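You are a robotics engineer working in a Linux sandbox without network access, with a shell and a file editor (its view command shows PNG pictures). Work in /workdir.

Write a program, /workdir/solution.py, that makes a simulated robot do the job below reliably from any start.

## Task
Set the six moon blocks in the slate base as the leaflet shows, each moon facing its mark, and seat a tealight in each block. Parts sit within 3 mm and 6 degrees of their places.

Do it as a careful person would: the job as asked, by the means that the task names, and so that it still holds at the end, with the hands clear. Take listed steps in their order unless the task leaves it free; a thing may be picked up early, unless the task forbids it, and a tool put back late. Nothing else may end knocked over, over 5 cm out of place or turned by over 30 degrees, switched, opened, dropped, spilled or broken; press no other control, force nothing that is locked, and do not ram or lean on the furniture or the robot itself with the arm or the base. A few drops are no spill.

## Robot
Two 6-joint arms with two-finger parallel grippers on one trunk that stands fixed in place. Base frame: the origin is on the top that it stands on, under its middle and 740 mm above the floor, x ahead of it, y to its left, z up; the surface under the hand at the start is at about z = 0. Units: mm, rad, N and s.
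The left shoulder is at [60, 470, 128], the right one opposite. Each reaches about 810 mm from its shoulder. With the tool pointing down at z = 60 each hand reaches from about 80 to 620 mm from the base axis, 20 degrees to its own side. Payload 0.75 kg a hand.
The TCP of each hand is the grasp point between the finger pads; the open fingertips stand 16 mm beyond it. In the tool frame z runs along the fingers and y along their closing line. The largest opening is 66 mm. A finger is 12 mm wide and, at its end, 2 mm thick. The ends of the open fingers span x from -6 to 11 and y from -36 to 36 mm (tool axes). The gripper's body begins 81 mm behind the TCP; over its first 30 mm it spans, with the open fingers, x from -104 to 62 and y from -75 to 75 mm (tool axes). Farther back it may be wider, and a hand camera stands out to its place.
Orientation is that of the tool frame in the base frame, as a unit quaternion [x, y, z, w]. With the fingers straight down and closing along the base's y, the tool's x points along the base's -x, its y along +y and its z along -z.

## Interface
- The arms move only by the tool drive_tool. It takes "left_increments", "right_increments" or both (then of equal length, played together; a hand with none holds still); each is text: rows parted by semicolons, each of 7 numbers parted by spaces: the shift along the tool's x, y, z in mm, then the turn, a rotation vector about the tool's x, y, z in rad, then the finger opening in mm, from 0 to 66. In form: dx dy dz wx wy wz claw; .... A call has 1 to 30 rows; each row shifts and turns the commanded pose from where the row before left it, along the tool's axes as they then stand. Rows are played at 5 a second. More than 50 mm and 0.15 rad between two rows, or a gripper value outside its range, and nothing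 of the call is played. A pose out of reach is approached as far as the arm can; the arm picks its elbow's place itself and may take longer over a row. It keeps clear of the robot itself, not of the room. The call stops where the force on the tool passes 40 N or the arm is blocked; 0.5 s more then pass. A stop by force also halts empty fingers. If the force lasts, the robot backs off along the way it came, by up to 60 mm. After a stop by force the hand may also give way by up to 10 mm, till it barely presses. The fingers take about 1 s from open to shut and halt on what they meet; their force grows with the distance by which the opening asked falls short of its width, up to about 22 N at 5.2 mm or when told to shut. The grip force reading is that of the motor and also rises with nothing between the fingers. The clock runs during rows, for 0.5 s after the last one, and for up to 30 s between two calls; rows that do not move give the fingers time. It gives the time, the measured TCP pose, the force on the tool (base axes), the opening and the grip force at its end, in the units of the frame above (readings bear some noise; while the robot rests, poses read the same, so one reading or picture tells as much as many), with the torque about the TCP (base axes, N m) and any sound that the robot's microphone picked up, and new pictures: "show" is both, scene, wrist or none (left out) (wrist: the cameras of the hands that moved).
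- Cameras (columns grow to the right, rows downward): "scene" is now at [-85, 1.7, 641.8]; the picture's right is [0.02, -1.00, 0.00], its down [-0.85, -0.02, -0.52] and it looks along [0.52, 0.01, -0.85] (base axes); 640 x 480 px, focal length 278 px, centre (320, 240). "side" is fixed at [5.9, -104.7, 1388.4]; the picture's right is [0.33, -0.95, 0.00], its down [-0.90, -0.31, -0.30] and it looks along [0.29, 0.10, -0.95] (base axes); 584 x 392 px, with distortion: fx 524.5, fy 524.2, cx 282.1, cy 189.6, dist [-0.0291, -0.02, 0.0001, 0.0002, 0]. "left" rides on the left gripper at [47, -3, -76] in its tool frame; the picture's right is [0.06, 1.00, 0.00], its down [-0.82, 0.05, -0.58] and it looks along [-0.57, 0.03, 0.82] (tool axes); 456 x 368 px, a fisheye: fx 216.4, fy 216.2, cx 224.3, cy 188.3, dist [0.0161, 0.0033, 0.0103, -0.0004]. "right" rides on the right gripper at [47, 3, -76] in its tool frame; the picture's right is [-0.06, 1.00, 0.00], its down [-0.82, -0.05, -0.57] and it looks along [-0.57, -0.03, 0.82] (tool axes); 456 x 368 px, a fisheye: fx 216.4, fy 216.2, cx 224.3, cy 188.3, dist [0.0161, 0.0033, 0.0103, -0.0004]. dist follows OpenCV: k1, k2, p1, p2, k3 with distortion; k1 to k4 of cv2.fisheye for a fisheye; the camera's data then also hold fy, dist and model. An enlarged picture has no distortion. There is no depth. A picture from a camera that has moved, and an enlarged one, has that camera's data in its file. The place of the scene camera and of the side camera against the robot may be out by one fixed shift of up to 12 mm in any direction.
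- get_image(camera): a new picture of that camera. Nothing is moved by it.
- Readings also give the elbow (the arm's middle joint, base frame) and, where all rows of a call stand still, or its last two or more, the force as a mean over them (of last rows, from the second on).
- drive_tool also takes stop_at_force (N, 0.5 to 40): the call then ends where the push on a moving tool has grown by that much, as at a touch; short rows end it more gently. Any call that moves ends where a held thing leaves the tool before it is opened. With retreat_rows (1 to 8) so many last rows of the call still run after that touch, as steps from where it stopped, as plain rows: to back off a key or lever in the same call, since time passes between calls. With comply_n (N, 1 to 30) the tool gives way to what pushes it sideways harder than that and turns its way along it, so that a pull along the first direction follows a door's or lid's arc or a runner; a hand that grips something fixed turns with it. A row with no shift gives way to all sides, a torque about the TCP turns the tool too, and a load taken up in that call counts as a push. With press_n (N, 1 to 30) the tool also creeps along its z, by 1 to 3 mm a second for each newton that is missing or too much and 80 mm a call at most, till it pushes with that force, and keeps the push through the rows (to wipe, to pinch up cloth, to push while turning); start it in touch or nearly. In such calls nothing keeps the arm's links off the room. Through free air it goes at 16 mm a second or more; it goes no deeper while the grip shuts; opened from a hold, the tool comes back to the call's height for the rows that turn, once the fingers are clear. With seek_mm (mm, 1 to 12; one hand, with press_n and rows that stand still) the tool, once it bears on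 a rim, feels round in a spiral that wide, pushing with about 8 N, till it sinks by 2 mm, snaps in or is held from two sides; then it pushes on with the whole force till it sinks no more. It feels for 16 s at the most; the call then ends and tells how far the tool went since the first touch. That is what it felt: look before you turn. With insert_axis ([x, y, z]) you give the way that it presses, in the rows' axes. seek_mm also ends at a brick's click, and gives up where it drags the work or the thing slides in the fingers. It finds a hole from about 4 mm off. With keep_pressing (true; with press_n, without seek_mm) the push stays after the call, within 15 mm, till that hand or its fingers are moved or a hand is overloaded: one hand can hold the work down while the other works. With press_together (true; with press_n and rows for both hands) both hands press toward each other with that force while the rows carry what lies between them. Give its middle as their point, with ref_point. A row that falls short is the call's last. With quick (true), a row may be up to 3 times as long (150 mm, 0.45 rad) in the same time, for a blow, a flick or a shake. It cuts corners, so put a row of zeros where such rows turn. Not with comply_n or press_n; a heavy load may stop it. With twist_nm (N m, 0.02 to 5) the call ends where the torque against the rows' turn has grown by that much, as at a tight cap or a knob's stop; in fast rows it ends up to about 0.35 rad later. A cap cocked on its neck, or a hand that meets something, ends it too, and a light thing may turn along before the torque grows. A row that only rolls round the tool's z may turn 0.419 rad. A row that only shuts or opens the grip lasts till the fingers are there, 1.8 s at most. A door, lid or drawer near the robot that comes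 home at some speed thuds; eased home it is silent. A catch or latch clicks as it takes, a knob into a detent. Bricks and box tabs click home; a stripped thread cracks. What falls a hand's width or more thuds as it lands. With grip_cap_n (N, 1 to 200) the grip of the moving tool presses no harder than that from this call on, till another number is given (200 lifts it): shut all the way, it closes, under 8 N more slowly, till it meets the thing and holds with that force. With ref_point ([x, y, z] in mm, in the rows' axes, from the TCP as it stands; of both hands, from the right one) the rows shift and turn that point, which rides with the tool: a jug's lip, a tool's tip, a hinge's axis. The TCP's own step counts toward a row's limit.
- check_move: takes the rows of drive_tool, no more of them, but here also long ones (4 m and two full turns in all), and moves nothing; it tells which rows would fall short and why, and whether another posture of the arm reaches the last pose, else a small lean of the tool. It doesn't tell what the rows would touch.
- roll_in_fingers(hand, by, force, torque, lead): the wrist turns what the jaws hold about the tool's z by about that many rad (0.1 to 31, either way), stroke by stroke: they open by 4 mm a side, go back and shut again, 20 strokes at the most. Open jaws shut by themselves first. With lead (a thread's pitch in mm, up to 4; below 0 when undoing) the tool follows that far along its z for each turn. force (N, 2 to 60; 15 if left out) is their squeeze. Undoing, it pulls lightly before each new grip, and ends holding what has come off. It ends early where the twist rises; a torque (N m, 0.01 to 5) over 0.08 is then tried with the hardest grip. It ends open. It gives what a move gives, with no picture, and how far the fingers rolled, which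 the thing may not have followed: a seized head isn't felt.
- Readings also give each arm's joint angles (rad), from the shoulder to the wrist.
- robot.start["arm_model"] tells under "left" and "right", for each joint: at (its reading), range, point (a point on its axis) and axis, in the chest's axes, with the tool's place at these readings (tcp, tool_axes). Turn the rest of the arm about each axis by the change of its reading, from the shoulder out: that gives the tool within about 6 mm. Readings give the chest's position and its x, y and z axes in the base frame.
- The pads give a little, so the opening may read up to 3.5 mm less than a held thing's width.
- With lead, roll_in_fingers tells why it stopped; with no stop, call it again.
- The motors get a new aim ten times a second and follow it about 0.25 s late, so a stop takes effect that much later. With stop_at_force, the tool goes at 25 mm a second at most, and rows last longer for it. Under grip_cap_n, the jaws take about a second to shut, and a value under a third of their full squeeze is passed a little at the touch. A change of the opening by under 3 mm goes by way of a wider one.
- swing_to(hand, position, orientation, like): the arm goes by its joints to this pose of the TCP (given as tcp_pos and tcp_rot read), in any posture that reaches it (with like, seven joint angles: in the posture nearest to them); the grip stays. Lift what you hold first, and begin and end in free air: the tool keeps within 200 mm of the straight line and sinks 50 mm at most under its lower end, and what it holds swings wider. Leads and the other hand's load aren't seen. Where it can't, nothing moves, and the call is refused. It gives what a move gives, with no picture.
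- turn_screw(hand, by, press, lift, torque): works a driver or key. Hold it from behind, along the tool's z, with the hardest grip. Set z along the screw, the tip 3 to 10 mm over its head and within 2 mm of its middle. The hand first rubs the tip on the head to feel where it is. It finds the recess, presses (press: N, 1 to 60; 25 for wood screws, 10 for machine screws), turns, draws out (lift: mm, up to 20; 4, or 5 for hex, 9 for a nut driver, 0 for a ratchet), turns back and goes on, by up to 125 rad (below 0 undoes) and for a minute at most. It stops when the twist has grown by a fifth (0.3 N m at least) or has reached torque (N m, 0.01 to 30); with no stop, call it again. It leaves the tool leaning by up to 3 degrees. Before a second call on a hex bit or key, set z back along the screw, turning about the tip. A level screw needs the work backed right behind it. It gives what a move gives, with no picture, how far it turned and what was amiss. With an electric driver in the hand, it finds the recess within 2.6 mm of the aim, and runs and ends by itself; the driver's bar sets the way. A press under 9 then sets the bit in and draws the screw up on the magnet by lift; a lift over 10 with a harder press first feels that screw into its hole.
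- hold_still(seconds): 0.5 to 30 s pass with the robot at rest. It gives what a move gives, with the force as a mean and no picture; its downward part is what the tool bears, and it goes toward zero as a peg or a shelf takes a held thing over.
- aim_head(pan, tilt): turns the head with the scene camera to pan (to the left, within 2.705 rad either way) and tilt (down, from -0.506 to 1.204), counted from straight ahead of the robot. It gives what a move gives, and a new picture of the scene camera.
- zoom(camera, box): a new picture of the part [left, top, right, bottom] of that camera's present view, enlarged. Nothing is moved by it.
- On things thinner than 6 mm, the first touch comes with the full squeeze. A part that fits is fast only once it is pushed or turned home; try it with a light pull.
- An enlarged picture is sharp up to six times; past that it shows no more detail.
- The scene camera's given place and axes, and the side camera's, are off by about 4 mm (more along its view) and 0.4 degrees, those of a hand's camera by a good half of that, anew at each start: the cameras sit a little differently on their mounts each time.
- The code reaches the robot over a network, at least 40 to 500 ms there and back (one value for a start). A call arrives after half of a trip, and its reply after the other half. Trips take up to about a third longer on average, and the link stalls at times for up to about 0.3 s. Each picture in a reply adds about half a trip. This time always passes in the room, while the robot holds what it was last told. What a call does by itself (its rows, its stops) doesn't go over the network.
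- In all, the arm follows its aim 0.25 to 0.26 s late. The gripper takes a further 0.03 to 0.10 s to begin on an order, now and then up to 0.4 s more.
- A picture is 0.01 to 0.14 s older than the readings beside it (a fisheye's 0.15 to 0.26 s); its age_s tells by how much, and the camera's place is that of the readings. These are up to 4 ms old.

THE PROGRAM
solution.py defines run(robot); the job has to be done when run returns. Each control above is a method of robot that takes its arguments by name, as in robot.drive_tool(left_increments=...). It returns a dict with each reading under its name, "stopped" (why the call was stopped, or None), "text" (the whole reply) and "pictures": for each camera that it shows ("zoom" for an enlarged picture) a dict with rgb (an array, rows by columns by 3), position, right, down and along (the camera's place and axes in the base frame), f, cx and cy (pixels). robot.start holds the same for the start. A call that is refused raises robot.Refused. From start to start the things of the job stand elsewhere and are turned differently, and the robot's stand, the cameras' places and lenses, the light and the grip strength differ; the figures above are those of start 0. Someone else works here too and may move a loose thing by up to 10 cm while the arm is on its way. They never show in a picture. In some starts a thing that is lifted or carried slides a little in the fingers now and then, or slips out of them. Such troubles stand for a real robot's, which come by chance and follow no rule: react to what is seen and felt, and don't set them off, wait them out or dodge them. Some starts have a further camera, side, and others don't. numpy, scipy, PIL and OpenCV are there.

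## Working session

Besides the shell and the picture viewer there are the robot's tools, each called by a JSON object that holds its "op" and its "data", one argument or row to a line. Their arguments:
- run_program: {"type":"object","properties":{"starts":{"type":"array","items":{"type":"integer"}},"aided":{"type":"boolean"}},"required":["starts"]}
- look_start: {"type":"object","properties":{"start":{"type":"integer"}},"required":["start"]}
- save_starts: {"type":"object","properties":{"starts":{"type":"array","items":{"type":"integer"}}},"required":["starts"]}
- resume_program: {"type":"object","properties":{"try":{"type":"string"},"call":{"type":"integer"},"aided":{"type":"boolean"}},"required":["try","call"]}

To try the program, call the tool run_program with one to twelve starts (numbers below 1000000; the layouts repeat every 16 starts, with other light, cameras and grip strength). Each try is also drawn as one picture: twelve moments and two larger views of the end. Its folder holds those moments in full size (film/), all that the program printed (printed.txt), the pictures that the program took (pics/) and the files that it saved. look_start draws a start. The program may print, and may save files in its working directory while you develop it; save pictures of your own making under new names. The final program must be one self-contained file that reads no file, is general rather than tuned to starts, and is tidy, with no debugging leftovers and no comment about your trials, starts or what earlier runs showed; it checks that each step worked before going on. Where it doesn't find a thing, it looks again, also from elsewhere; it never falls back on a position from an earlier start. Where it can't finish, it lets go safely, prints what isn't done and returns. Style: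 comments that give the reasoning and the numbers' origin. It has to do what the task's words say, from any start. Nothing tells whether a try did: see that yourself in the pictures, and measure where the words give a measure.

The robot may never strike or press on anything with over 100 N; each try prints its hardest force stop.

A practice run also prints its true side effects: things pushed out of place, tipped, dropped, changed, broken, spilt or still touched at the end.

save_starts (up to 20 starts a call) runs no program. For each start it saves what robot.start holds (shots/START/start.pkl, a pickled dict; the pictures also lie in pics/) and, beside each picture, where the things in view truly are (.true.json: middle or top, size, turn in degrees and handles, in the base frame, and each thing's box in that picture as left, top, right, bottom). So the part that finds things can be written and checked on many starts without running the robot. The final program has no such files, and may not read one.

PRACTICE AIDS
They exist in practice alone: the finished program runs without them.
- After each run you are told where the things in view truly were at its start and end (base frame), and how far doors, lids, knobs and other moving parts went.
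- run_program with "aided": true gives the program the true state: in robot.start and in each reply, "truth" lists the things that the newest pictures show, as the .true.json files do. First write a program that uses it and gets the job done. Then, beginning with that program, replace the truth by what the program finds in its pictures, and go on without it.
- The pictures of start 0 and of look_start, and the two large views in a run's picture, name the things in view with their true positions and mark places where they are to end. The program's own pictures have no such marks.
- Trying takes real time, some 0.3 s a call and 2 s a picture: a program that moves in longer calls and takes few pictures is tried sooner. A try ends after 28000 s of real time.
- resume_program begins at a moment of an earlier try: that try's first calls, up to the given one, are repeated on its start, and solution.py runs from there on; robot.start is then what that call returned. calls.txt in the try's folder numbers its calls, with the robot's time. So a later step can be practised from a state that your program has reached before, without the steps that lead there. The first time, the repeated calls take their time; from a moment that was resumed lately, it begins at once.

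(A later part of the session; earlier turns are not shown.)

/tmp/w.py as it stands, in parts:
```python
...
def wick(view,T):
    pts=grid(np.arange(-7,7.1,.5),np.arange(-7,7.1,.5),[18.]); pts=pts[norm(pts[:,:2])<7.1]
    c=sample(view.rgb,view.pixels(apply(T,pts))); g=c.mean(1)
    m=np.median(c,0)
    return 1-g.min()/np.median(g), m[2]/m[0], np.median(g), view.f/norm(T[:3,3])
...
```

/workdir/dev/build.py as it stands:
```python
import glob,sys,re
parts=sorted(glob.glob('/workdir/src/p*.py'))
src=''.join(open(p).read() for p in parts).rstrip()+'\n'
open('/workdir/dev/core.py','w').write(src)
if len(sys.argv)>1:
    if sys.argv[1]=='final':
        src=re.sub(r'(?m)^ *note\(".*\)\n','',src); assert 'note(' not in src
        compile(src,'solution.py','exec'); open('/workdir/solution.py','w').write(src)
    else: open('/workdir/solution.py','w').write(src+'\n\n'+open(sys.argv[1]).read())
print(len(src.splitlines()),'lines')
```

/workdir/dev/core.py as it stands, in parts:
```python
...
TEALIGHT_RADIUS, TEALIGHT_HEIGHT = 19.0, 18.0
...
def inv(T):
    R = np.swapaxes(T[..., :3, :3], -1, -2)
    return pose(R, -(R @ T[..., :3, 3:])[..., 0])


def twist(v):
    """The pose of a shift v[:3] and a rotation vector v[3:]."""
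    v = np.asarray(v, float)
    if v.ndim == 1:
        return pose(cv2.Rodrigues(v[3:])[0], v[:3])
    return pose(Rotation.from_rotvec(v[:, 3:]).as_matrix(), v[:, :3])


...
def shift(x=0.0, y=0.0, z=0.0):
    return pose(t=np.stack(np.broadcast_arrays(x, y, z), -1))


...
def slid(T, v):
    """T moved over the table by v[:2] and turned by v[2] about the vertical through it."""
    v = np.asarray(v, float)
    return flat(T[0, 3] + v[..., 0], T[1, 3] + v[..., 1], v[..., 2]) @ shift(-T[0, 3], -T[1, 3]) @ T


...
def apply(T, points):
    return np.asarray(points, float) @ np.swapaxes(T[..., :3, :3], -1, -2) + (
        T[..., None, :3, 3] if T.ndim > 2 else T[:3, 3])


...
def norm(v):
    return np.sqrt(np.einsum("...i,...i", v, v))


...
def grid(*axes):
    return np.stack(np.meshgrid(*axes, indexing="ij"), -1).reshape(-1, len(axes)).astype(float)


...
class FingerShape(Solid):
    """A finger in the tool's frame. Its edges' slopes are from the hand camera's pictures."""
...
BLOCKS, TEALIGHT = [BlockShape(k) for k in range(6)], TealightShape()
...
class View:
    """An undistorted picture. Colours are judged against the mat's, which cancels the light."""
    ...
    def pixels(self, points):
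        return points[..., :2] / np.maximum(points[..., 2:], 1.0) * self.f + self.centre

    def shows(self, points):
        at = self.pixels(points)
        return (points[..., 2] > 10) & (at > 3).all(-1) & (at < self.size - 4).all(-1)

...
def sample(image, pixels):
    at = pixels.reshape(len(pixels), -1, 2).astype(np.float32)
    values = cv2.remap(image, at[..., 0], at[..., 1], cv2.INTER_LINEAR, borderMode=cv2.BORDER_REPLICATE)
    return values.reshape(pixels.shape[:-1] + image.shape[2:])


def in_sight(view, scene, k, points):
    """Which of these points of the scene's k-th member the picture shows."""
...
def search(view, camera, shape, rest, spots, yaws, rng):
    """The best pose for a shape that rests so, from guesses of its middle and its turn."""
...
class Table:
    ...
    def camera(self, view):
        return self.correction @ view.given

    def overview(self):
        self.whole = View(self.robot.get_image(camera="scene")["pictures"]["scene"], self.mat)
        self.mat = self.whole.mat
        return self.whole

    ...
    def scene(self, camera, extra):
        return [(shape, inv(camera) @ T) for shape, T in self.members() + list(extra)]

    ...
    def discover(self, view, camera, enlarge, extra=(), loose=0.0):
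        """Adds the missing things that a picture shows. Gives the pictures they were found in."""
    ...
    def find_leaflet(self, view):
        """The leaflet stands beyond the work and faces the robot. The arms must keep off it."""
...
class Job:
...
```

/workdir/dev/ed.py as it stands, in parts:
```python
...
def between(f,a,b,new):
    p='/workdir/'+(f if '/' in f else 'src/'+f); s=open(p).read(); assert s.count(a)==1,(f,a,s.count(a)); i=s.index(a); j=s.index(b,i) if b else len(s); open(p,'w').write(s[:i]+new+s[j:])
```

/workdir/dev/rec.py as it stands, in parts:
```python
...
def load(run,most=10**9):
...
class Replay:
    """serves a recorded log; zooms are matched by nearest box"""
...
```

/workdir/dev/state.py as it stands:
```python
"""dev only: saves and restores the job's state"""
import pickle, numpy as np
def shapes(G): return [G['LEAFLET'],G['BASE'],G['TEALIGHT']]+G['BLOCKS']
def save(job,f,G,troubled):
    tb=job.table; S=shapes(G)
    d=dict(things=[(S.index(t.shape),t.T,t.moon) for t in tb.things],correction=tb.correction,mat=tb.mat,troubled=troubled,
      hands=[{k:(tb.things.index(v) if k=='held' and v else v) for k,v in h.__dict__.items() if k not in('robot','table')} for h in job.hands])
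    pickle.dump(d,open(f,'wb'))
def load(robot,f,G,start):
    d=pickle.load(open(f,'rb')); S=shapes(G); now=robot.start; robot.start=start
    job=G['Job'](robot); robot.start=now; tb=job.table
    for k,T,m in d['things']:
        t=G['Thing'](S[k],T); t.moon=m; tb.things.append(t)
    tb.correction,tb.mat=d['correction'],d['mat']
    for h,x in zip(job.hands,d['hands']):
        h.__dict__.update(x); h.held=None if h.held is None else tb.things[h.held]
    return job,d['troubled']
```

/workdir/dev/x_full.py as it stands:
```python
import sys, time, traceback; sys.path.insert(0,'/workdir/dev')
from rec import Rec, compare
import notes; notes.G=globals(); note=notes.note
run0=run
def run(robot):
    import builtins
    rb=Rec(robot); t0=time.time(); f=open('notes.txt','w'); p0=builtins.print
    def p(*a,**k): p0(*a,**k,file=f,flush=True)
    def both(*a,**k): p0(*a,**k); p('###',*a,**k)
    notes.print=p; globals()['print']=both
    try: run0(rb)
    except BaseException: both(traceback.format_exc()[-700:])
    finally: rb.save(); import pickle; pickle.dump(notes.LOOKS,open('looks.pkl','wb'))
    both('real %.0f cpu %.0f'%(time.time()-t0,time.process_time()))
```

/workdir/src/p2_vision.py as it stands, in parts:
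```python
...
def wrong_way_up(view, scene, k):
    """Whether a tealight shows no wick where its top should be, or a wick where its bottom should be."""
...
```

```bash
cd /workdir; export OMP_NUM_THREADS=1; python3 dev/build.py dev/x_full.py >/dev/null; cat > /tmp/w2.py <<'EOF'
import sys,pickle,os,glob; sys.path.insert(0,'/workdir/dev')
import core; from core import *
from rec import *
import state
core.note=lambda *a:None
S=state.shapes(vars(core))
ax=np.arange(-20,20.1,.5)
out=[]
for run in sys.argv[2:]:
    if not os.path.exists('runs/%s/looks.pkl'%run): continue
    try: K=pickle.load(open('runs/%s/looks.pkl'%run,'rb'))
    except Exception as e: print(run,e); continue
    want={}
    for k in K: want.setdefault(k['call'],[]).append(k)
    f=open('runs/%s/log.pkl'%run,'rb'); n=0
    while True:
        try: e=pickle.load(f)
        except EOFError: break
        for k in want.get(n,[])[-1:]:
            if k['held'] is not None and k['held'] is not False and k['held']: continue
            if not k['things'] or S[k['things'][0][0]] is not TEALIGHT: continue
            v=View(e[2]['pictures']['zoom'],k['mat']); cam=k['guess']@twist(k['x'][:6])@k['mount']
            T=inv(cam)@slid(k['things'][0][1],k['x'][12:15]); eye=inv(T)[:3,3]
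            sc=[(TEALIGHT,T)]+[(S[i],inv(cam)@U) for i,U in k['things'][1:]]+[(FingerShape(s,k['width']),inv(k['mount'])) for s in(1,-1)]
            pts=grid(ax,ax,[18.*(eye[2]>0)])
            patch=sample(v.rgb,v.pixels(apply(T,pts))).reshape(len(ax),len(ax),3)
            ok=in_sight(v,sc,0,grid(*[np.arange(-8,8.1,2)]*2,[18.*(eye[2]>0)])).all()
            out.append(dict(run=run,n=k['n'],res=v.f/norm(eye),cos=eye[2]/norm(eye),ok=ok,patch=patch.astype(np.float16),mat=k['mat']))
        n+=1
    print(run,len(out),flush=True)
pickle.dump(out,open(sys.argv[1],'wb'))
EOF
R=$(ls runs | grep -E '^01[5-9]|^020'); (python3 /tmp/w2.py /tmp/wa.pkl $(echo "$R" | awk 'NR%2') > /tmp/wa.txt &  python3 /tmp/w2.py /tmp/wb.pkl $(echo "$R" | awk 'NR%2==0') > /tmp/wb.txt; wait); tail -n 3 /tmp/wa.txt /tmp/wb.txt
```

```text
==> /tmp/wa.txt <==
017_start25 77
017_start31 95
020_start35 120

==> /tmp/wb.txt <==
017_start22 92
017_start30 106
020_start32 143
```

```bash
cd /workdir; export OMP_NUM_THREADS=1; cat > /tmp/w3.py <<'EOF'
import pickle,numpy as np,cv2
np.set_printoptions(precision=2,suppress=True,linewidth=200)
D=pickle.load(open('/tmp/wa.pkl','rb'))+pickle.load(open('/tmp/wb.pkl','rb'))
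D=[d for d in D if d['ok'] and d['res']>1.5 and abs(d['cos'])>.5]
def contrast(p,half=14,k=13):
    g=p.astype(np.float32).mean(2); c=len(g)//2
    g=g[c-half:c+half+1,c-half:c+half+1]
    closed=cv2.morphologyEx(g,cv2.MORPH_CLOSE,np.ones((k,k),np.uint8),borderType=cv2.BORDER_REPLICATE)
    return (1-g/closed).max()
for d in D:
    p=d['patch'].astype(np.float32); g=p.mean(2)[28:53,28:53]
    d['old']=1-g.min()/np.median(g); d['new']=contrast(p); m=np.median(p[28:53,28:53].reshape(-1,3),0); d['br']=m[2]/m[0]
D.sort(key=lambda d:d['new'])
print(len(D))
tiles=[]
for d in D[:30]+D[30::12]:
    print(d['run'],d['n'],'res %.1f cos %.2f old %.2f new %.2f b/r %.2f'%(d['res'],d['cos'],d['old'],d['new'],d['br']))
    im=np.clip(d['patch'].astype(np.float32)*d['mat'],0,255).astype(np.uint8)[:,:,::-1]
    im=cv2.resize(im,(122,122)); cv2.putText(im,'%.2f'%d['new'],(2,12),0,.45,(0,0,255)); tiles.append(im)
while len(tiles)%10: tiles.append(tiles[0]*0)
cv2.imwrite('/tmp/wick.png',np.vstack([np.hstack(tiles[i:i+10]) for i in range(0,len(tiles),10)]))
EOF
python3 /tmp/w3.py
```

```text
153
017_start19 55 res 1.7 cos 0.93 old 0.09 new 0.09 b/r 1.00
017_start19 71 res 1.5 cos 0.98 old 0.11 new 0.11 b/r 0.95
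017_start19 54 res 1.5 cos 0.95 old 0.12 new 0.12 b/r 1.06
017_start19 72 res 1.8 cos 0.97 old 0.12 new 0.13 b/r 0.95
020_start35 125 res 1.8 cos 0.97 old 0.15 new 0.14 b/r 0.83
017_start19 73 res 1.7 cos 0.97 old 0.13 new 0.15 b/r 0.83
017_start25 77 res 1.7 cos 0.94 old 0.15 new 0.15 b/r 0.83
017_start19 65 res 1.6 cos 0.97 old 0.16 new 0.15 b/r 0.98
020_start32 194 res 1.7 cos 0.97 old 0.24 new 0.16 b/r 0.97
016_start5 70 res 1.6 cos 0.99 old 0.16 new 0.17 b/r 0.83
020_start35 126 res 1.8 cos 0.97 old 0.18 new 0.17 b/r 0.83
017_start25 76 res 1.7 cos 0.94 old 0.17 new 0.17 b/r 0.83
016_start9 50 res 1.7 cos 0.99 old 0.18 new 0.19 b/r 0.84
016_start2 54 res 1.7 cos 0.94 old 0.20 new 0.20 b/r 0.86
017_start19 60 res 1.7 cos 0.93 old 0.20 new 0.20 b/r 0.94
017_start19 59 res 1.5 cos 0.96 old 0.21 new 0.21 b/r 0.92
016_start0 63 res 1.7 cos 1.00 old 0.23 new 0.23 b/r 0.84
017_start25 71 res 1.7 cos 0.94 old 0.22 new 0.23 b/r 0.84
017_start25 66 res 1.7 cos 0.94 old 0.25 new 0.23 b/r 0.84
017_start31 90 res 1.7 cos 0.94 old 0.24 new 0.24 b/r 0.84
017_start30 64 res 1.6 cos 0.94 old 0.23 new 0.24 b/r 0.84
017_start31 81 res 1.5 cos 0.96 old 0.24 new 0.24 b/r 0.85
017_start30 53 res 1.6 cos 0.93 old 0.24 new 0.25 b/r 0.83
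016_start0 84 res 1.7 cos 0.97 old 0.25 new 0.25 b/r 0.84
017_start19 79 res 1.6 cos 0.84 old 0.25 new 0.25 b/r 0.92
017_start19 61 res 1.7 cos 0.93 old 0.23 new 0.25 b/r 0.83
017_start31 75 res 1.6 cos 0.92 old 0.26 new 0.25 b/r 0.83
017_start30 59 res 1.7 cos 0.93 old 0.25 new 0.26 b/r 0.84
017_start30 69 res 1.6 cos 0.93 old 0.26 new 0.26 b/r 0.82
017_start31 89 res 1.7 cos 0.95 old 0.27 new 0.26 b/r 0.83
016_start2 55 res 1.7 cos 0.94 old 0.26 new 0.26 b/r 0.86
017_start17 52 res 1.7 cos 0.94 old 0.30 new 0.29 b/r 0.83
016_start5 83 res 1.6 cos 0.99 old 0.31 new 0.31 b/r 0.83
020_start35 96 res 1.8 cos 0.94 old 0.33 new 0.32 b/r 0.84
016_start2 72 res 1.6 cos 0.84 old 0.34 new 0.34 b/r 0.87
020_start32 204 res 1.7 cos 0.85 old 0.37 new 0.37 b/r 0.82
020_start35 134 res 1.7 cos 0.82 old 0.40 new 0.40 b/r 0.84
016_start5 9 res 1.8 cos 0.71 old 0.42 new 0.42 b/r 0.83
020_start32 67 res 1.7 cos 0.94 old 0.44 new 0.45 b/r 0.82
020_start32 78 res 1.8 cos 0.78 old 0.51 new 0.51 b/r 0.82
016_start12 80 res 1.7 cos 0.76 old 0.56 new 0.56 b/r 0.84
```

View /tmp/wick.png

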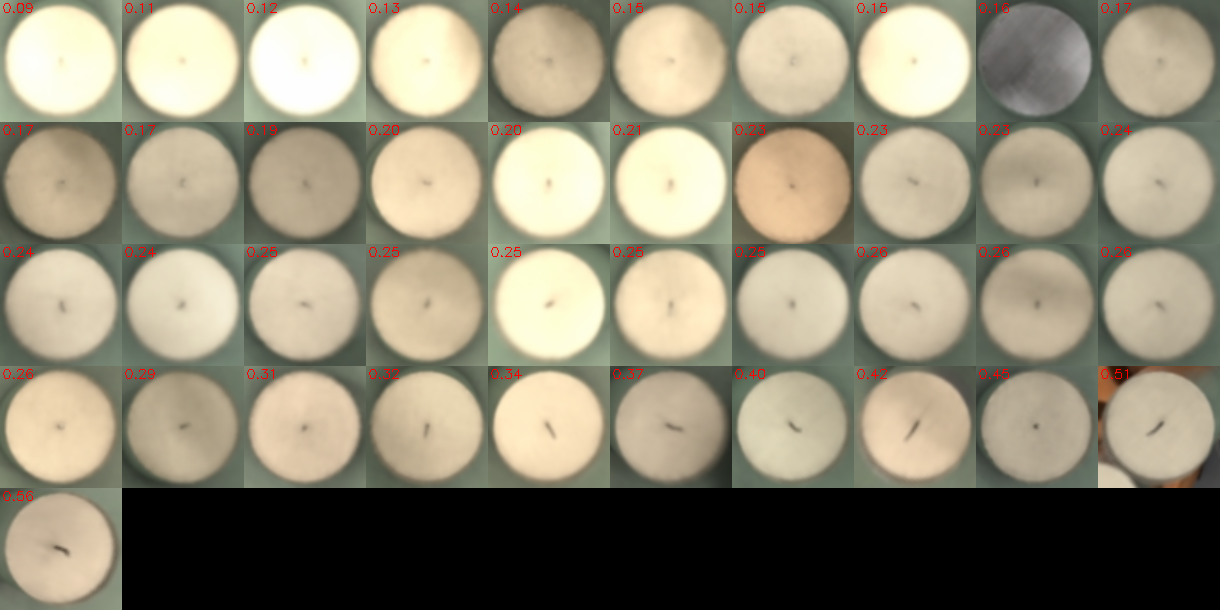

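```bash
cd /workdir; export OMP_NUM_THREADS=1; cat > /tmp/w4.py <<'EOF'
import sys,pickle,os; sys.path.insert(0,'/workdir/dev')
import core; from core import *
from rec import *
core.note=lambda *a:None
ax=np.arange(-20,20.1,.5); out=[]
def add(run,kind,v,T):
    eye=inv(T)[:3,3]
    out.append(dict(run=run,n=kind,res=v.f/norm(eye),cos=eye[2]/norm(eye),ok=True,mat=v.mat,patch=sample(v.rgb,v.pixels(apply(T,grid(ax,ax,[18.])))).reshape(81,81,3).astype(np.float16)))
for run in sys.argv[2:]:
    log=load(run,400 if run.startswith('018') else 45); rb=Replay(log,loose=True); job=Job(rb); tb=job.table
    rb.aim_head(); view=tb.overview(); tb.find_leaflet(view)
    pics=tb.discover(view,tb.camera(view),True,loose=10.)
    for v,t in pics:
        if t.shape is TEALIGHT: add(run,'scene',v,inv(tb.camera(v))@t.T)
    if run.startswith('018'):
        for d in pickle.load(open('runs/%s/drops.pkl'%run,'rb')):
            if d['truth']['tilt']==180 and 'tea' in d['truth']['name']:
                T=shift(*d['mid']-[0,0,9]); v=View(log[d['n']+1][2]['pictures']['zoom'],d['mat'])
                add(run,'FLIPscene',v,inv(d['correction']@v.given)@T)
                if 'hn' in d:
                    v=View(log[d['hn']][2]['pictures']['zoom'],d['hmat']); add(run,'FLIPhand',v,inv(d['hT']@d['mount'])@T)
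    print(run,len(out),flush=True)
pickle.dump(out,open(sys.argv[1],'wb'))
EOF
R=$(ls runs | grep -E '^01[5-8]|^020'); (python3 /tmp/w4.py /tmp/wc.pkl $(echo "$R" | awk 'NR%2') > /tmp/wa.txt 2>&1 &  python3 /tmp/w4.py /tmp/wd.pkl $(echo "$R" | awk 'NR%2==0') > /tmp/wb.txt 2>&1; wait); tail -n 3 /tmp/wa.txt /tmp/wb.txt; grep -n "flip\|other end\|ASKEW" runs/020_start35/notes.txt | head -30
```

```text
==> /tmp/wa.txt <==
018_start3 66
018_start9 72
020_start35 78

==> /tmp/wb.txt <==
018_start14 65
018_start6 71
020_start32 77
105:-- call 159 t 365.0 missing [] ASKEW half moon block [135. -26.  27.] 90
108:### the half moon block has its top at the other end
109:-- call 161 t 377.9 missing [] ASKEW half moon block [136. -28.  27.] 90
266:-- call 397 t 934.3 missing [] ASKEW tealight [379. 136. 124.] 3
```

```bash
cd /workdir; export OMP_NUM_THREADS=1; cat > /tmp/w5.py <<'EOF'
import sys,pickle,os; sys.path.insert(0,'/workdir/dev')
import core; from core import *
from rec import *
core.note=lambda *a:None
ax=np.arange(-20,20.1,.5); out=[]; rng=np.random.default_rng(0)
for run in ['020_start32','020_start35']:
    f=open('runs/%s/log.pkl'%run,'rb'); n=-1; truth=[]; mats={}; K=pickle.load(open('runs/%s/looks.pkl'%run,'rb'))
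    for k in K: mats[k['hand']]=k['mat']
    cams={k['call']:k['guess']@twist(k['x'][:6])@k['mount'] for k in K}
    st=sorted(x for x in os.listdir('runs/'+run) if x.startswith('state'))
    while True:
        try: e=pickle.load(f); n+=1
        except EOFError: break
        if e[2].get('truth'): truth=e[2]['truth']
        if e[0]=='get_image' and 'scene' not in mats: mats['scene']=View(e[2]['pictures']['scene']).mat
        if e[0]!='zoom': continue
        for t in truth:
            if 'tea' in t['name'] and t.get('tilt',0)>170:
                c=e[1]['camera']; v=View(e[2]['pictures']['zoom'],mats[c]); cam=cams.get(n,v.given)
                mid=np.array(t['centre']); p=apply(inv(cam),mid)
                if not v.shows(p) or v.f/norm(p)<1.3: continue
                rest=shift(z=mid[2]-9); T,mark=search(v,cam,TEALIGHT,rest,mid+rng.normal(0,9,(1500,3)),np.zeros(1500)+rng.normal(0,.01,1500),rng)
                U=inv(cam)@T; eye=inv(U)[:3,3]
                out.append(dict(run=run,n='FLIP%s%d'%(c,n),res=v.f/norm(eye),cos=eye[2]/norm(eye),ok=True,mat=v.mat,patch=sample(v.rgb,v.pixels(apply(U,grid(ax,ax,[18.])))).reshape(81,81,3).astype(np.float16)))
print(len(out)); pickle.dump(out,open('/tmp/we.pkl','wb'))
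EOF
python3 /tmp/w5.py; cat > /tmp/w3.py <<'EOF'
import pickle,numpy as np,cv2
np.set_printoptions(precision=2,suppress=True,linewidth=200)
D=sum((pickle.load(open('/tmp/w%s.pkl'%c,'rb')) for c in 'abcde'),[])
D=[d for d in D if d['ok'] and (d['res']>1.5 or 'FLIP' in str(d['n'])) and abs(d['cos'])>.5]
def contrast(p):
    g=p.astype(np.float32).mean(2)[40-22:40+23,40-22:40+23]
    return (1-g/cv2.blur(g,(11,11)))[10:-10,10:-10].max()
for d in D:
    p=d['patch'].astype(np.float32)
    d['new']=contrast(p); m=np.median(p[20:61,20:61].reshape(-1,3),0); d['br']=m[2]/m[0]; d['top']=(m*d['mat']).max(); d['g']=m.mean()
D.sort(key=lambda d:d['new'])
print(len(D))
tiles=[]
for d in D[:40]+[d for d in D[40:] if 'FLIP' in str(d['n']) or d['br']>.9][:30]:
    print(d['run'],d['n'],'res %.1f cos %.2f new %.3f b/r %.2f top %.0f g %.2f'%(d['res'],d['cos'],d['new'],d['br'],d['top'],d['g']))
    im=np.clip(d['patch'].astype(np.float32)*d['mat'],0,255).astype(np.uint8)[:,:,::-1]
    im=cv2.resize(im,(122,122)); cv2.putText(im,'%.2f'%d['new'],(2,12),0,.45,(0,0,255)); tiles.append(im)
while len(tiles)%10: tiles.append(tiles[0]*0)
cv2.imwrite('/tmp/wick.png',np.vstack([np.hstack(tiles[i:i+10]) for i in range(0,len(tiles),10)]))
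EOF
python3 /tmp/w3.py
```

```text
23
330
018_start14 FLIPscene res 1.8 cos 0.82 new 0.002 b/r 1.02 top 255 g 1.86
020_start32 FLIPleft702 res 1.3 cos 0.82 new 0.002 b/r 1.00 top 228 g 1.76
020_start32 FLIPleft700 res 1.3 cos 0.83 new 0.002 b/r 1.00 top 234 g 1.80
020_start32 FLIPleft704 res 1.5 cos 0.77 new 0.003 b/r 1.00 top 242 g 1.87
018_start0 FLIPhand res 1.2 cos 0.89 new 0.003 b/r 1.09 top 254 g 1.88
020_start32 FLIPscene652 res 1.4 cos 0.86 new 0.003 b/r 0.96 top 222 g 1.41
018_start0 FLIPhand res 1.2 cos 0.82 new 0.003 b/r 1.02 top 227 g 1.63
020_start32 FLIPscene673 res 2.0 cos 0.86 new 0.003 b/r 0.95 top 220 g 1.40
020_start32 FLIPscene710 res 1.8 cos 0.75 new 0.003 b/r 0.94 top 205 g 1.30
020_start32 FLIPscene653 res 2.0 cos 0.86 new 0.003 b/r 0.96 top 221 g 1.41
020_start32 FLIPscene711 res 1.8 cos 0.75 new 0.003 b/r 0.94 top 205 g 1.30
020_start32 FLIPscene672 res 1.4 cos 0.86 new 0.004 b/r 0.96 top 222 g 1.41
020_start32 FLIPscene750 res 1.8 cos 0.75 new 0.004 b/r 0.94 top 205 g 1.30
020_start32 FLIPscene730 res 1.8 cos 0.75 new 0.004 b/r 0.94 top 205 g 1.30
020_start32 FLIPscene691 res 1.8 cos 0.75 new 0.004 b/r 0.94 top 205 g 1.30
020_start35 FLIPleft430 res 1.8 cos 0.96 new 0.004 b/r 1.00 top 235 g 1.56
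018_start0 FLIPscene res 1.9 cos 0.73 new 0.004 b/r 0.95 top 183 g 1.37
020_start35 FLIPleft428 res 1.6 cos 0.97 new 0.004 b/r 1.00 top 242 g 1.60
020_start35 FLIPscene425 res 2.7 cos 0.86 new 0.005 b/r 0.94 top 195 g 1.38
020_start32 FLIPleft693 res 1.4 cos 0.60 new 0.005 b/r 0.99 top 201 g 1.54
020_start35 FLIPscene424 res 1.4 cos 0.86 new 0.007 b/r 0.94 top 194 g 1.37
018_start0 FLIPscene res 1.7 cos 0.66 new 0.009 b/r 0.94 top 155 g 1.14
020_start32 FLIPleft675 res 1.5 cos 0.98 new 0.045 b/r 0.98 top 122 g 0.93
017_start19 55 res 1.7 cos 0.93 new 0.072 b/r 1.01 top 255 g 1.44
020_start32 194 res 1.7 cos 0.97 new 0.085 b/r 0.97 top 112 g 0.85
017_start19 54 res 1.5 cos 0.95 new 0.091 b/r 1.08 top 255 g 1.48
020_start32 FLIPleft677 res 1.7 cos 0.97 new 0.091 b/r 0.97 top 111 g 0.84
017_start19 71 res 1.5 cos 0.98 new 0.091 b/r 0.95 top 255 g 1.42
017_start19 72 res 1.8 cos 0.97 new 0.105 b/r 0.94 top 255 g 1.41
017_start25 77 res 1.7 cos 0.94 new 0.108 b/r 0.83 top 232 g 1.54
017_start19 73 res 1.7 cos 0.97 new 0.116 b/r 0.83 top 253 g 1.31
020_start35 125 res 1.8 cos 0.97 new 0.117 b/r 0.83 top 213 g 1.30
020_start32 FLIPleft681 res 2.0 cos 0.97 new 0.125 b/r 0.99 top 127 g 0.97
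016_start5 70 res 1.6 cos 0.99 new 0.128 b/r 0.83 top 200 g 1.22
017_start19 65 res 1.6 cos 0.97 new 0.133 b/r 0.99 top 255 g 1.44
017_start25 76 res 1.7 cos 0.94 new 0.133 b/r 0.83 top 202 g 1.35
016_start9 50 res 1.7 cos 0.99 new 0.141 b/r 0.84 top 181 g 1.30
020_start35 126 res 1.8 cos 0.97 new 0.143 b/r 0.83 top 195 g 1.19
016_start2 54 res 1.7 cos 0.94 new 0.152 b/r 0.86 top 242 g 1.56
017_start19 59 res 1.5 cos 0.96 new 0.163 b/r 0.95 top 255 g 1.41
020_start32 FLIPleft685 res 2.0 cos 0.96 new 0.165 b/r 0.99 top 123 g 0.94
017_start19 60 res 1.7 cos 0.93 new 0.168 b/r 0.96 top 255 g 1.42
020_start32 FLIPleft683 res 2.0 cos 0.96 new 0.183 b/r 0.99 top 121 g 0.93
020_start32 scene res 1.9 cos 0.86 new 0.189 b/r 1.00 top 255 g 1.67
017_start19 79 res 1.6 cos 0.84 new 0.206 b/r 0.93 top 255 g 1.41
017_start31 scene res 2.1 cos 0.87 new 0.207 b/r 0.99 top 255 g 1.74
015_start13 scene res 2.0 cos 0.86 new 0.219 b/r 1.01 top 255 g 1.75
015_start13 scene res 2.1 cos 0.90 new 0.232 b/r 1.01 top 255 g 1.76
016_start5 scene res 2.4 cos 0.90 new 0.237 b/r 0.91 top 249 g 1.83
017_start19 67 res 1.7 cos 0.94 new 0.241 b/r 0.91 top 255 g 1.39
020_start32 scene res 1.7 cos 0.75 new 0.243 b/r 0.91 top 255 g 1.62
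020_start32 scene res 1.6 cos 0.72 new 0.246 b/r 0.94 top 255 g 1.64
015_start13 scene res 1.6 cos 0.71 new 0.255 b/r 0.93 top 255 g 1.70
015_start11 scene res 2.5 cos 0.92 new 0.257 b/r 0.92 top 252 g 1.88
015_start13 scene res 2.0 cos 0.86 new 0.258 b/r 1.01 top 255 g 1.75
017_start31 scene res 1.8 cos 0.75 new 0.259 b/r 0.97 top 255 g 1.72
017_start25 scene res 2.1 cos 0.89 new 0.268 b/r 0.92 top 255 g 1.84
018_start1 scene res 2.7 cos 0.87 new 0.270 b/r 0.93 top 243 g 1.78
016_start4 scene res 2.5 cos 0.98 new 0.270 b/r 0.91 top 255 g 1.85
016_start15 scene res 2.5 cos 0.89 new 0.271 b/r 0.93 top 255 g 1.77
018_start14 scene res 2.1 cos 0.93 new 0.275 b/r 0.96 top 255 g 1.82
017_start17 scene res 2.3 cos 0.92 new 0.283 b/r 0.97 top 255 g 1.80
018_start6 scene res 2.6 cos 0.96 new 0.286 b/r 0.95 top 255 g 1.85
017_start17 scene res 2.1 cos 0.87 new 0.287 b/r 0.96 top 255 g 1.79
017_start17 scene res 1.9 cos 0.76 new 0.287 b/r 0.93 top 255 g 1.76
017_start31 scene res 2.1 cos 0.88 new 0.296 b/r 0.96 top 255 g 1.72
018_start14 scene res 2.0 cos 0.89 new 0.296 b/r 0.91 top 255 g 1.78
016_start2 scene res 2.7 cos 0.88 new 0.302 b/r 0.95 top 239 g 1.86
017_start25 scene res 2.2 cos 0.95 new 0.302 b/r 0.95 top 255 g 1.87
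016_start14 scene res 2.1 cos 0.93 new 0.303 b/r 0.96 top 255 g 1.82
```

View /tmp/wick.png

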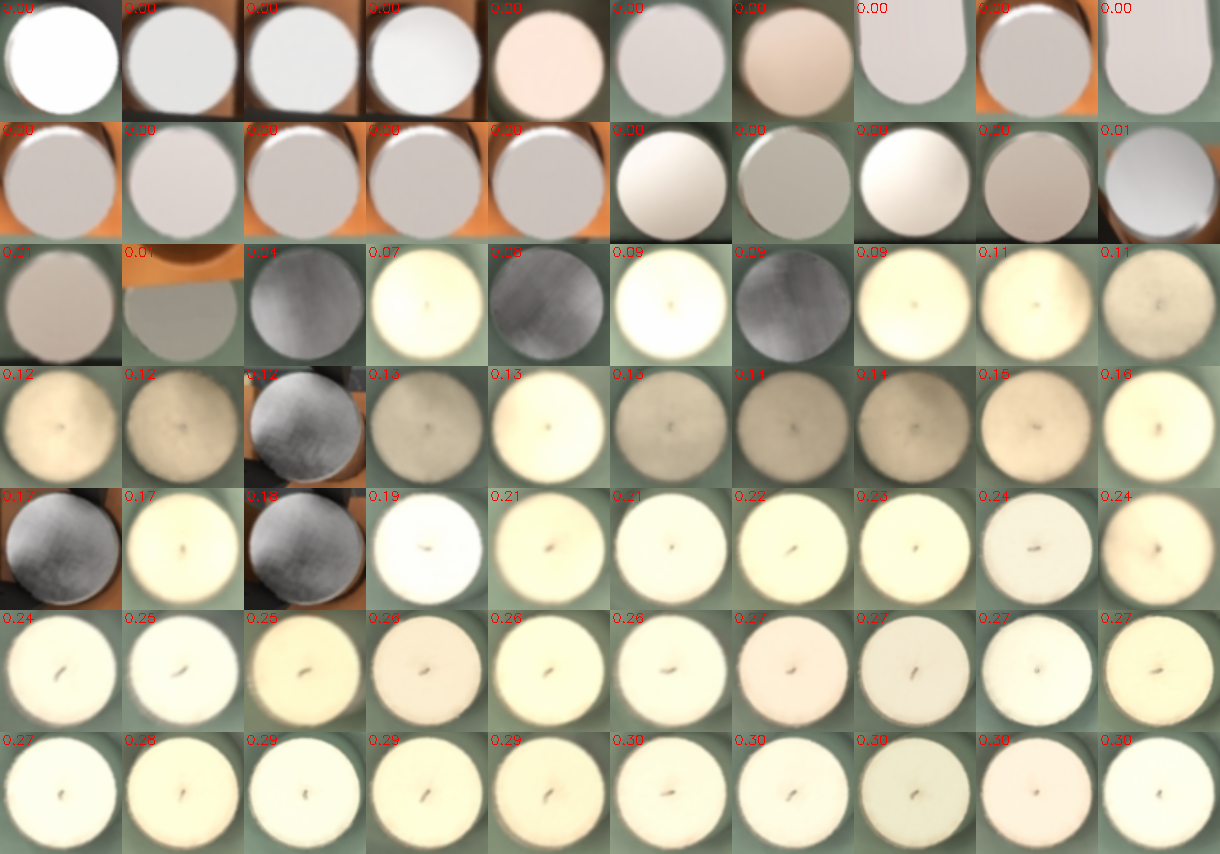

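```bash
cd /workdir; export OMP_NUM_THREADS=1; python3 - <<'EOF'
import pickle,numpy as np,cv2
D=sum((pickle.load(open('/tmp/w%s.pkl'%c,'rb')) for c in 'abcd'),[])
def contrast(p):
    g=p.astype(np.float32).mean(2)[40-22:40+23,40-22:40+23]
    return (1-g/cv2.blur(g,(11,11)))[10:-10,10:-10].max()
U=[d for d in D if d['ok'] and 'FLIP' not in str(d['n']) and d['run']!='020_start32' and d['cos']>.5]
for lo,hi in (0,1),(1,1.2),(1.2,1.35),(1.35,1.5),(1.5,9):
    L=[(round(float(contrast(d['patch'])),3),d['run'],d['n']) for d in U if lo<=d['res']<hi]
    print(lo,hi,len(L),sorted(L)[:4])
for d in U:
    m=np.median(d['patch'].astype(np.float32)[20:61,20:61].reshape(-1,3),0); d['br']=m[2]/m[0]; d['g']=m.mean()
print(sorted((round(float(d['g']),2),round(float(d['br']),2)) for d in U)[:15])
print(sorted((round(float(d['g']),2),round(float(d['br']),2)) for d in U if d['br']>.88)[:15])
EOF
cat dev/ed.py; cat dev/t_survey.py | head -40
```

```text
0 1 40 [(0.022, '017_start22', 60), (0.023, '016_start9', 65), (0.039, '017_start22', 50), (0.043, '016_start9', 66)]
1 1.2 1 [(0.407, '020_start35', 48)]
1.2 1.35 1 [(0.008, '016_start4', 58)]
1.35 1.5 35 [(0.132, '016_start2', 53), (0.136, '016_start4', 59), (0.148, '016_start4', 42), (0.148, '017_start25', 75)]
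def sub(f,a,b,n=1):
    p='/workdir/'+(f if '/' in f else 'src/'+f); s=open(p).read(); assert s.count(a)==n,(f,a,s.count(a)); open(p,'w').write(s.replace(a,b))
def between(f,a,b,new):
    p='/workdir/'+(f if '/' in f else 'src/'+f); s=open(p).read(); assert s.count(a)==1,(f,a,s.count(a)); i=s.index(a); j=s.index(b,i) if b else len(s); open(p,'w').write(s[:i]+new+s[j:])
import sys,pickle,copy,time; sys.path.insert(0,'/workdir/dev')
import core; from core import *
from rec import *
core.note=lambda *a:None
np.set_printoptions(precision=1,suppress=True,linewidth=200)
for run in sys.argv[1:]:
    run,*dz=run.split(':'); log=__import__('rec').load(run)[:70]
    for n,a,o in log:
        for p in o.get('pictures',{}).values():
            if dz and a.get('camera')=='scene': p['position']=np.add(p['position'],[0,0,float(dz[0])])
    rb=Replay(log,loose=True); job=Job(rb); tb=job.table; t=time.time()
    tb.first_survey(); c=compare(tb,rb.start['truth'])
    E=np.array([x[1] for x in c if x[0]!='leaflet']); m=np.median(E,0)
    print(run,dz,'%.0fs'%(time.time()-t),'missing',[s.name for s in tb.missing()],'shift',m,'corr',untwist(tb.correction)[2].round(1),'leaf',[x[1]-m for x in c if x[0]=='leaflet'],
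      'worst %.1f'%norm(E-m).max(),'yaw %.1f'%max(abs(x[2]) for x in c),'moons',sum(x[3] is not None for x in c if 'block' in x[0]))Traceback (most recent call last):
  File "<stdin>", line 9, in <module>
TypeError: '<' not supported between instances of 'str' and 'int'
```

```bash
cd /workdir; export OMP_NUM_THREADS=1; grep -n -A2 -B2 " L58 " runs/016_start4/notes.txt | cut -c1-200; python3 - <<'EOF'
import pickle,numpy as np,cv2
D=sum((pickle.load(open('/tmp/w%s.pkl'%c,'rb')) for c in 'abcd'),[])
def contrast(p):
    g=p.astype(np.float32).mean(2)[40-22:40+23,40-22:40+23]
    return (1-g/cv2.blur(g,(11,11)))[10:-10,10:-10].max()
U=[d for d in D if d['ok'] and 'FLIP' not in str(d['n']) and d['run']!='020_start32' and d['cos']>.5]
for d in U:
    m=np.median(d['patch'].astype(np.float32)[20:61,20:61].reshape(-1,3),0); d['br']=m[2]/m[0]; d['g']=m.mean()
    if d['run']=='016_start4' and d['n']==58: print(d['br'],d['g'])
print(sorted((round(float(d['g']),2),round(float(d['br']),2)) for d in U)[:15])
print(sorted((round(float(d['g']),2),round(float(d['br']),2)) for d in U if d['br']>.88)[:15])
EOF
```

```text
141-plan tealight [113. 194.]  0.0 left final tilt 0
142-  L57 t586.7 l at [105. 188.  68.] dT [ 0.   2.  -2.2 -0.9  0.2  0.2] sup 48/88 tgt 0.00 [0. 0. 0.]  
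143:  L58 t586.7 l WIDE at [105. 188.  68.] dT [ 0.1  1.8 -3.  -1.3  0.2  0.2] sup 48/88 tgt 0.00 [0. 0. 0.]  
144-### the tealight is no longer where it was
145--- call 222 t 586.7 missing []
1.024299 1.0576172
[(1.06, 1.02), (1.07, 0.82), (1.12, 0.83), (1.13, 0.83), (1.15, 0.82), (1.15, 0.84), (1.16, 0.81), (1.16, 0.83), (1.18, 0.81), (1.18, 0.82), (1.19, 0.82), (1.19, 0.83), (1.19, 0.83), (1.21, 0.83), (1.21, 0.84)]
[(1.06, 1.02), (1.37, 0.89), (1.39, 0.91), (1.41, 0.93), (1.41, 0.94), (1.41, 0.95), (1.42, 0.95), (1.42, 0.96), (1.44, 0.99), (1.44, 1.01), (1.48, 1.08), (1.54, 0.88), (1.56, 0.89), (1.57, 0.89), (1.57, 0.89)]
```

```bash
cd /workdir; export OMP_NUM_THREADS=1; python3 - <<'EOF'
import sys; sys.path.insert(0,'dev')
from ed import *
between('p2_vision.py','def wrong_way_up',None,'''def wrong_way_up(view, scene, k):
    """Whether a tealight shows metal where its wax should be, or wax where its bottom should be."""
    T = scene[k][1]
    eye = inv(T)[:3, 3]
    spots = grid(*[np.linspace(-8, 8, 33)] * 2, [TEALIGHT_HEIGHT * (eye[2] > 0)])
    if view.f < 1.4 * norm(eye) or abs(eye[2]) < 0.5 * norm(eye) or not in_sight(view, scene, k, spots).all():
        return False
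    face = sample(view.rgb, view.pixels(apply(T, spots))).reshape(33, 33, 3)
    grey, (red, _, blue) = face.mean(2), np.median(face, (0, 1))
    # From 1.4 pixels a millimetre on, the wick is a dot at least 7 % darker than the wax round it. The
    # bottom is even to 1 %, unless it mirrors the gripper; then it is grey, while wax in the shade is cream.
    dot = (1 - grey / cv2.blur(grey, (11, 11)))[5:-5, 5:-5].max()
    metal = dot < 0.03 or (np.median(grey) < 1.25 and blue > 0.9 * red)
    return metal == (eye[2] > 0)


''')
EOF
tail -c 200 src/p2_vision.py | cat -A | tail -4; cat dev/build.py
```

```text
    metal = dot < 0.03 or (np.median(grey) < 1.25 and blue > 0.9 * red)$
    return metal == (eye[2] > 0)$
$
$
import glob,sys,re
parts=sorted(glob.glob('/workdir/src/p*.py'))
src=''.join(open(p).read() for p in parts).rstrip()+'\n'
open('/workdir/dev/core.py','w').write(src)
if len(sys.argv)>1:
    if sys.argv[1]=='final':
        src=re.sub(r'(?m)^ *note\(".*\)\n','',src); assert 'note(' not in src
        compile(src,'solution.py','exec'); open('/workdir/solution.py','w').write(src)
    else: open('/workdir/solution.py','w').write(src+'\n\n'+open(sys.argv[1]).read())
print(len(src.splitlines()),'lines')
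```

```bash
cd /workdir; export OMP_NUM_THREADS=1; python3 - <<'EOF'
import sys; sys.path.insert(0,'dev')
from ed import *
between('p2_vision.py','        if np.median(red[0] / (green[0] + 0.05)) > 1.3:','    return evidence\n\n\ndef wrong','''        # A shadow darkens the wood as much as a moon does, but lowers its share of green by under 6 %,
        # a moon by over 20 %. What is much greener than wood is some other thing that hides the side.
        wood, *moon = green / (red + blue + 0.02)
        change = 1 - np.median(moon / wood, 1).min()
        if np.median(red[0] / (green[0] + 0.05)) > 1.3 and change > -0.12:
            # Blur can wipe out a narrow moon, so then its lack tells little.
            sign = np.clip((change - 0.09) / 0.05, -1, 1)
            evidence[side] = sign * np.clip(sharpness / 4 if sign > 0 else sharpness / 3 - 1, 0, 1)
''')
EOF
python3 dev/build.py dev/x_full.py; awk 'length>120' dev/core.py | wc -l; awk 'length>120' dev/core.py | cut -c1-140
```

```text
1876 lines
7
ASKEW = [(lean, (k * np.pi / 4, (k + 1) * np.pi / 4), 800) for lean in np.radians([12, 25, 40, 55, 72, 90]) for k in range(8)]
        odds = 4 * any(sits_in(thing, other) for other in self.things) - thing.askew * (6 + 6 * np.sin(lean_of(thing.T)))
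                    thing = Thing(thing.shape, thing.T @ turn(2, np.pi) if thing.shape is BASE else thing.shape.flipped(thing.T))
        detours = [shift(*(-unit(out) * np.clip(norm(out) - 260, 0, pull)[:, None]).T) @ ends for pull in (0, 60, 120, 200)]
            raise Trouble(f"the {self.hand} hand doesn't find the {astray.shape.name if astray else 'table'} as it should be")
        return self.gripping(T, self.grasps)[:, (np.arange(len(TURNS))[:, None] + self.sides) % len(TURNS)].swapaxes(0, 1)
        others = sorted((other for other in table.blocks + table.tealights if other is not move.thing), key=lambda other: (
```

{"op": "run_program", "data": {
  "starts": [114,115,119,121]
}}

```text
start 114: the program ran to its end; ended at 599 s after 292 calls; force stops 0; side effects: none; picture: runs/021_start114/film.png
truly, at the start (base frame, mm): slate base middle [421.0, -44.0, 8.0], turned 78.0 degrees; thin crescent moon block middle [258.0, -245.0, 23.0], turned 144.0 degrees; wide crescent moon block middle [271.0, 417.0, 26.0], turned -17.0 degrees; half moon block middle [340.0, -362.0, 29.0], turned 121.0 degrees; gibbous moon block middle [316.0, 203.0, 32.0], turned -3.0 degrees; nearly full moon block middle [502.0, -304.0, 35.0], turned -28.0 degrees; full moon block middle [529.0, 323.0, 38.0], turned -92.0 degrees; unlit tealight middle [213.0, 177.0, 9.0], turned -87.0 degrees; unlit tealight middle [127.0, -44.0, 9.0], turned -166.0 degrees; unlit tealight middle [320.0, 337.0, 9.0], turned 171.0 degrees; unlit tealight middle [271.0, -67.0, 9.0], turned 61.0 degrees; unlit tealight middle [113.0, -310.0, 9.0], turned -112.0 degrees; unlit tealight middle [198.0, -158.0, 9.0], turned -68.0 degrees; leaflet middle [629.0, -30.0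, 133.0], turned -90.0 degrees
truly, at the end (base frame, mm): slate base middle [421.0, -44.0, 8.0], turned 78.0 degrees; thin crescent moon block middle [382.0, -199.0, 31.0], turned 78.0 degrees; wide crescent moon block middle [395.0, -138.0, 34.0], turned 78.0 degrees; half moon block middle [408.0, -75.0, 37.0], turned 79.0 degrees; gibbous moon block middle [420.0, -12.0, 40.0], turned 79.0 degrees; nearly full moon block middle [433.0, 51.0, 43.0], turned 78.0 degrees; full moon block middle [447.0, 114.0, 46.0], turned 78.0 degrees; unlit tealight middle [447.0, 114.0, 84.0], turned 90.0 degrees; unlit tealight middle [420.0, -12.0, 72.0], turned 6.0 degrees; unlit tealight middle [434.0, 51.0, 78.0], turned -97.0 degrees; unlit tealight middle [382.0, -199.0, 54.0], turned 33.0 degrees; unlit tealight middle [407.0, -75.0, 66.0], turned 123.0 degrees; unlit tealight middle [394.0, -138.0, 60.0], turned 65.0 degrees; tent spire middle [295.0, 700.0, 34.0], turned -90.0 degrees; top dome middle [215.0, 700.0, 23.0], turned -90.0 degrees; large dome middle [215.0, 775.0, 30.0], turned -90.0 degrees
All six blocks are set, each with its tealight.
real 674 cpu 99

start 115: the program ran to its end; ended at 613 s after 312 calls; force stops 0; side effects: none; picture: runs/021_start115/film.png
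truly, at the start (base frame, mm): slate base middle [378.0, 70.0, 8.0], turned -90.0 degrees; thin crescent moon block middle [116.0, -36.0, 23.0], turned -4.0 degrees; wide crescent moon block middle [544.0, 331.0, 26.0], turned -89.0 degrees; half moon block middle [336.0, -181.0, 29.0], turned 31.0 degrees; gibbous moon block middle [498.0, 411.0, 32.0], turned 46.0 degrees; nearly full moon block middle [476.0, -71.0, 35.0], turned -47.0 degrees; full moon block middle [197.0, 402.0, 38.0], turned 120.0 degrees; unlit tealight middle [113.0, 208.0, 9.0], turned 82.0 degrees; unlit tealight middle [485.0, 189.0, 9.0], turned 0.0 degrees; unlit tealight middle [480.0, 87.0, 9.0], turned -5.0 degrees; unlit tealight middle [284.0, 360.0, 9.0], turned -106.0 degrees; unlit tealight middle [208.0, 178.0, 9.0], turned 49.0 degrees; unlit tealight middle [222.0, 60.0, 9.0], turned 171.0 degrees; cracked pane middle [445.0, -670.0, 12.0], turned -90.0 degrees; leaflet middle [629.0, 70.0, 133.0], turned -90.0 degrees; new pane middle [210.0, -700.0, 12.0], turned -70.0 degrees
truly, at the end (base frame, mm): slate base middle [378.0, 70.0, 8.0], turned -90.0 degrees; thin crescent moon block middle [384.0, 229.0, 31.0], turned -90.0 degrees; wide crescent moon block middle [385.0, 166.0, 34.0], turned -90.0 degrees; half moon block middle [385.0, 102.0, 37.0], turned -90.0 degrees; gibbous moon block middle [385.0, 39.0, 40.0], turned -90.0 degrees; nearly full moon block middle [385.0, -26.0, 43.0], turned -90.0 degrees; full moon block middle [385.0, -90.0, 46.0], turned -90.0 degrees; unlit tealight middle [386.0, 103.0, 66.0], turned -86.0 degrees; unlit tealight middle [386.0, 167.0, 60.0], turned 30.0 degrees; unlit tealight middle [386.0, 39.0, 72.0], turned -54.0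 degrees; unlit tealight middle [385.0, 230.0, 54.0], turned 88.0 degrees; unlit tealight middle [386.0, -26.0, 78.0], turned -27.0 degrees; unlit tealight middle [385.0, -89.0, 84.0], turned 155.0 degrees; new pane middle [210.0, -700.0, 12.0], turned -70.0 degrees; cracked pane middle [445.0, -670.0, 12.0], turned -90.0 degrees; tent spire middle [295.0, 800.0, 34.0], turned -90.0 degrees
All six blocks are set, each with its tealight.
real 722 cpu 114

start 119: the program ran to its end; ended at 703 s after 327 calls; force stops 0; side effects: none; picture: runs/021_start119/film.png
truly, at the start (base frame, mm): slate base middle [443.0, -5.0, 8.0], turned -80.0 degrees; thin crescent moon block middle [149.0, -261.0, 23.0], turned 53.0 degrees; wide crescent moon block middle [361.0, 331.0, 26.0], turned 103.0 degrees; half moon block middle [528.0, -420.0, 29.0], turned -29.0 degrees; gibbous moon block middle [235.0, 299.0, 32.0], turned -63.0 degrees; nearly full moon block middle [644.0, -234.0, 35.0], turned 59.0 degrees; full moon block middle [346.0, 252.0, 38.0], turned 98.0 degrees; unlit tealight middle [500.0, 274.0, 9.0], turned 18.0 degrees; unlit tealight middle [158.0, 173.0, 9.0], turned 55.0 degrees; unlit tealight middle [244.0, 1.0, 9.0], turned -13.0 degrees; unlit tealight middle [316.0, 18.0, 9.0], turned 68.0 degrees; unlit tealight middle [204.0, -178.0, 9.0], turned -128.0 degrees; unlit tealight middle [420.0, -294.0, 9.0], turned -13.0 degrees; leaflet middle [653.0, 56.0, 133.0], turned -87.0 degrees
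truly, at the end (base frame, mm): slate base middle [443.0, -5.0, 8.0], turned -80.0 degrees; thin crescent moon block middle [422.0, 154.0, 31.0], turned -80.0 degrees; wide crescent moon block middle [433.0, 91.0, 34.0], turned -80.0 degrees; half moon block middle [445.0, 28.0, 37.0], turned -80.0 degrees; gibbous moon block middle [455.0, -35.0, 40.0], turned -80.0 degrees; nearly full moon block middle [467.0, -98.0, 43.0], turned -80.0 degrees; full moon block middle [478.0, -162.0, 46.0], turned -80.0 degrees; unlit tealight middle [445.0, 28.0, 66.0], turned -114.0 degrees; unlit tealight middle [422.0, 154.0, 54.0], turned -174.0 degrees; unlit tealight middle [434.0, 91.0, 60.0], turned -78.0 degrees; unlit tealight middle [467.0, -98.0, 78.0], turned 39.0 degrees; unlit tealight middle [455.0, -35.0, 72.0], turned -53.0 degrees; unlit tealight middle [478.0, -162.0, 84.0], turned -95.0 degrees; top dome middle [265.0, 700.0, 23.0], turned -90.0 degrees; tent spire middle [345.0, 700.0, 34.0], turned -90.0 degrees; large dome middle [265.0, 775.0, 30.0], turned -90.0 degrees
All six blocks are set, each with its tealight.
real 786 cpu 115

start 121: the program ran to its end; ended at 715 s after 335 calls; force stops 0; side effects: none; picture: runs/021_start121/film.png
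truly, at the start (base frame, mm): slate base middle [351.0, -116.0, 8.0], turned -87.0 degrees; thin crescent moon block middle [186.0, -90.0, 23.0], turned 147.0 degrees; wide crescent moon block middle [302.0, 361.0, 26.0], turned -49.0 degrees; half moon block middle [281.0, -394.0, 29.0], turned 156.0 degrees; gibbous moon block middle [111.0, 265.0, 32.0], turned -34.0 degrees; nearly full moon block middle [445.0, -397.0, 35.0], turned -32.0 degrees; full moon block middle [443.0, 254.0, 38.0], turned 160.0 degrees; unlit tealight middle [204.0, 259.0, 9.0], turned 86.0 degrees; unlit tealight middle [233.0, 99.0, 9.0], turned -73.0 degrees; unlit tealight middle [37.0, -197.0, 9.0], turned 149.0 degrees; unlit tealight middle [124.0, 24.0, 9.0], turned -101.0 degrees; unlit tealight middle [227.0, 163.0, 9.0], turned 155.0 degrees; unlit tealight middle [132.0, -197.0, 9.0], turned 158.0 degrees; tent spire middle [195.0, 700.0, 34.0], turned -90.0 degrees; leaflet middle [528.0, -34.0, 133.0], turned -91.0 degrees
truly, at the end (base frame, mm): slate base middle [351.0, -116.0, 8.0], turned -87.0 degrees; thin crescent moon block middle [350.0, 45.0, 31.0], turned -87.0 degrees; wide crescent moon block middle [353.0, -20.0, 34.0], turned -87.0 degrees; half moon block middle [357.0, -83.0, 37.0], turned -87.0 degrees; gibbous moon block middle [361.0, -147.0, 40.0], turned -87.0 degrees; nearly full moon block middle [364.0, -211.0, 43.0], turned -87.0 degrees; full moon block middle [367.0, -274.0, 46.0], turned -87.0 degrees; unlit tealight middle [350.0, 45.0, 54.0], turned 157.0 degrees; unlit tealight middle [357.0, -83.0, 66.0], turned -50.0 degrees; unlit tealight middle [361.0, -146.0, 72.0], turned 179.0 degrees; unlit tealight middle [368.0, -274.0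, 84.0], turned -160.0 degrees; unlit tealight middle [352.0, -20.0, 60.0], turned 146.0 degrees; unlit tealight middle [365.0, -211.0, 78.0], turned 66.0 degrees; tent spire middle [195.0, 700.0, 34.0], turned -90.0 degrees; cracked pane middle [345.0, -770.0, 12.0], turned -90.0 degrees; large dome middle [115.0, 775.0, 30.0], turned -90.0 degrees
All six blocks are set, each with its tealight.
real 842 cpu 122
```

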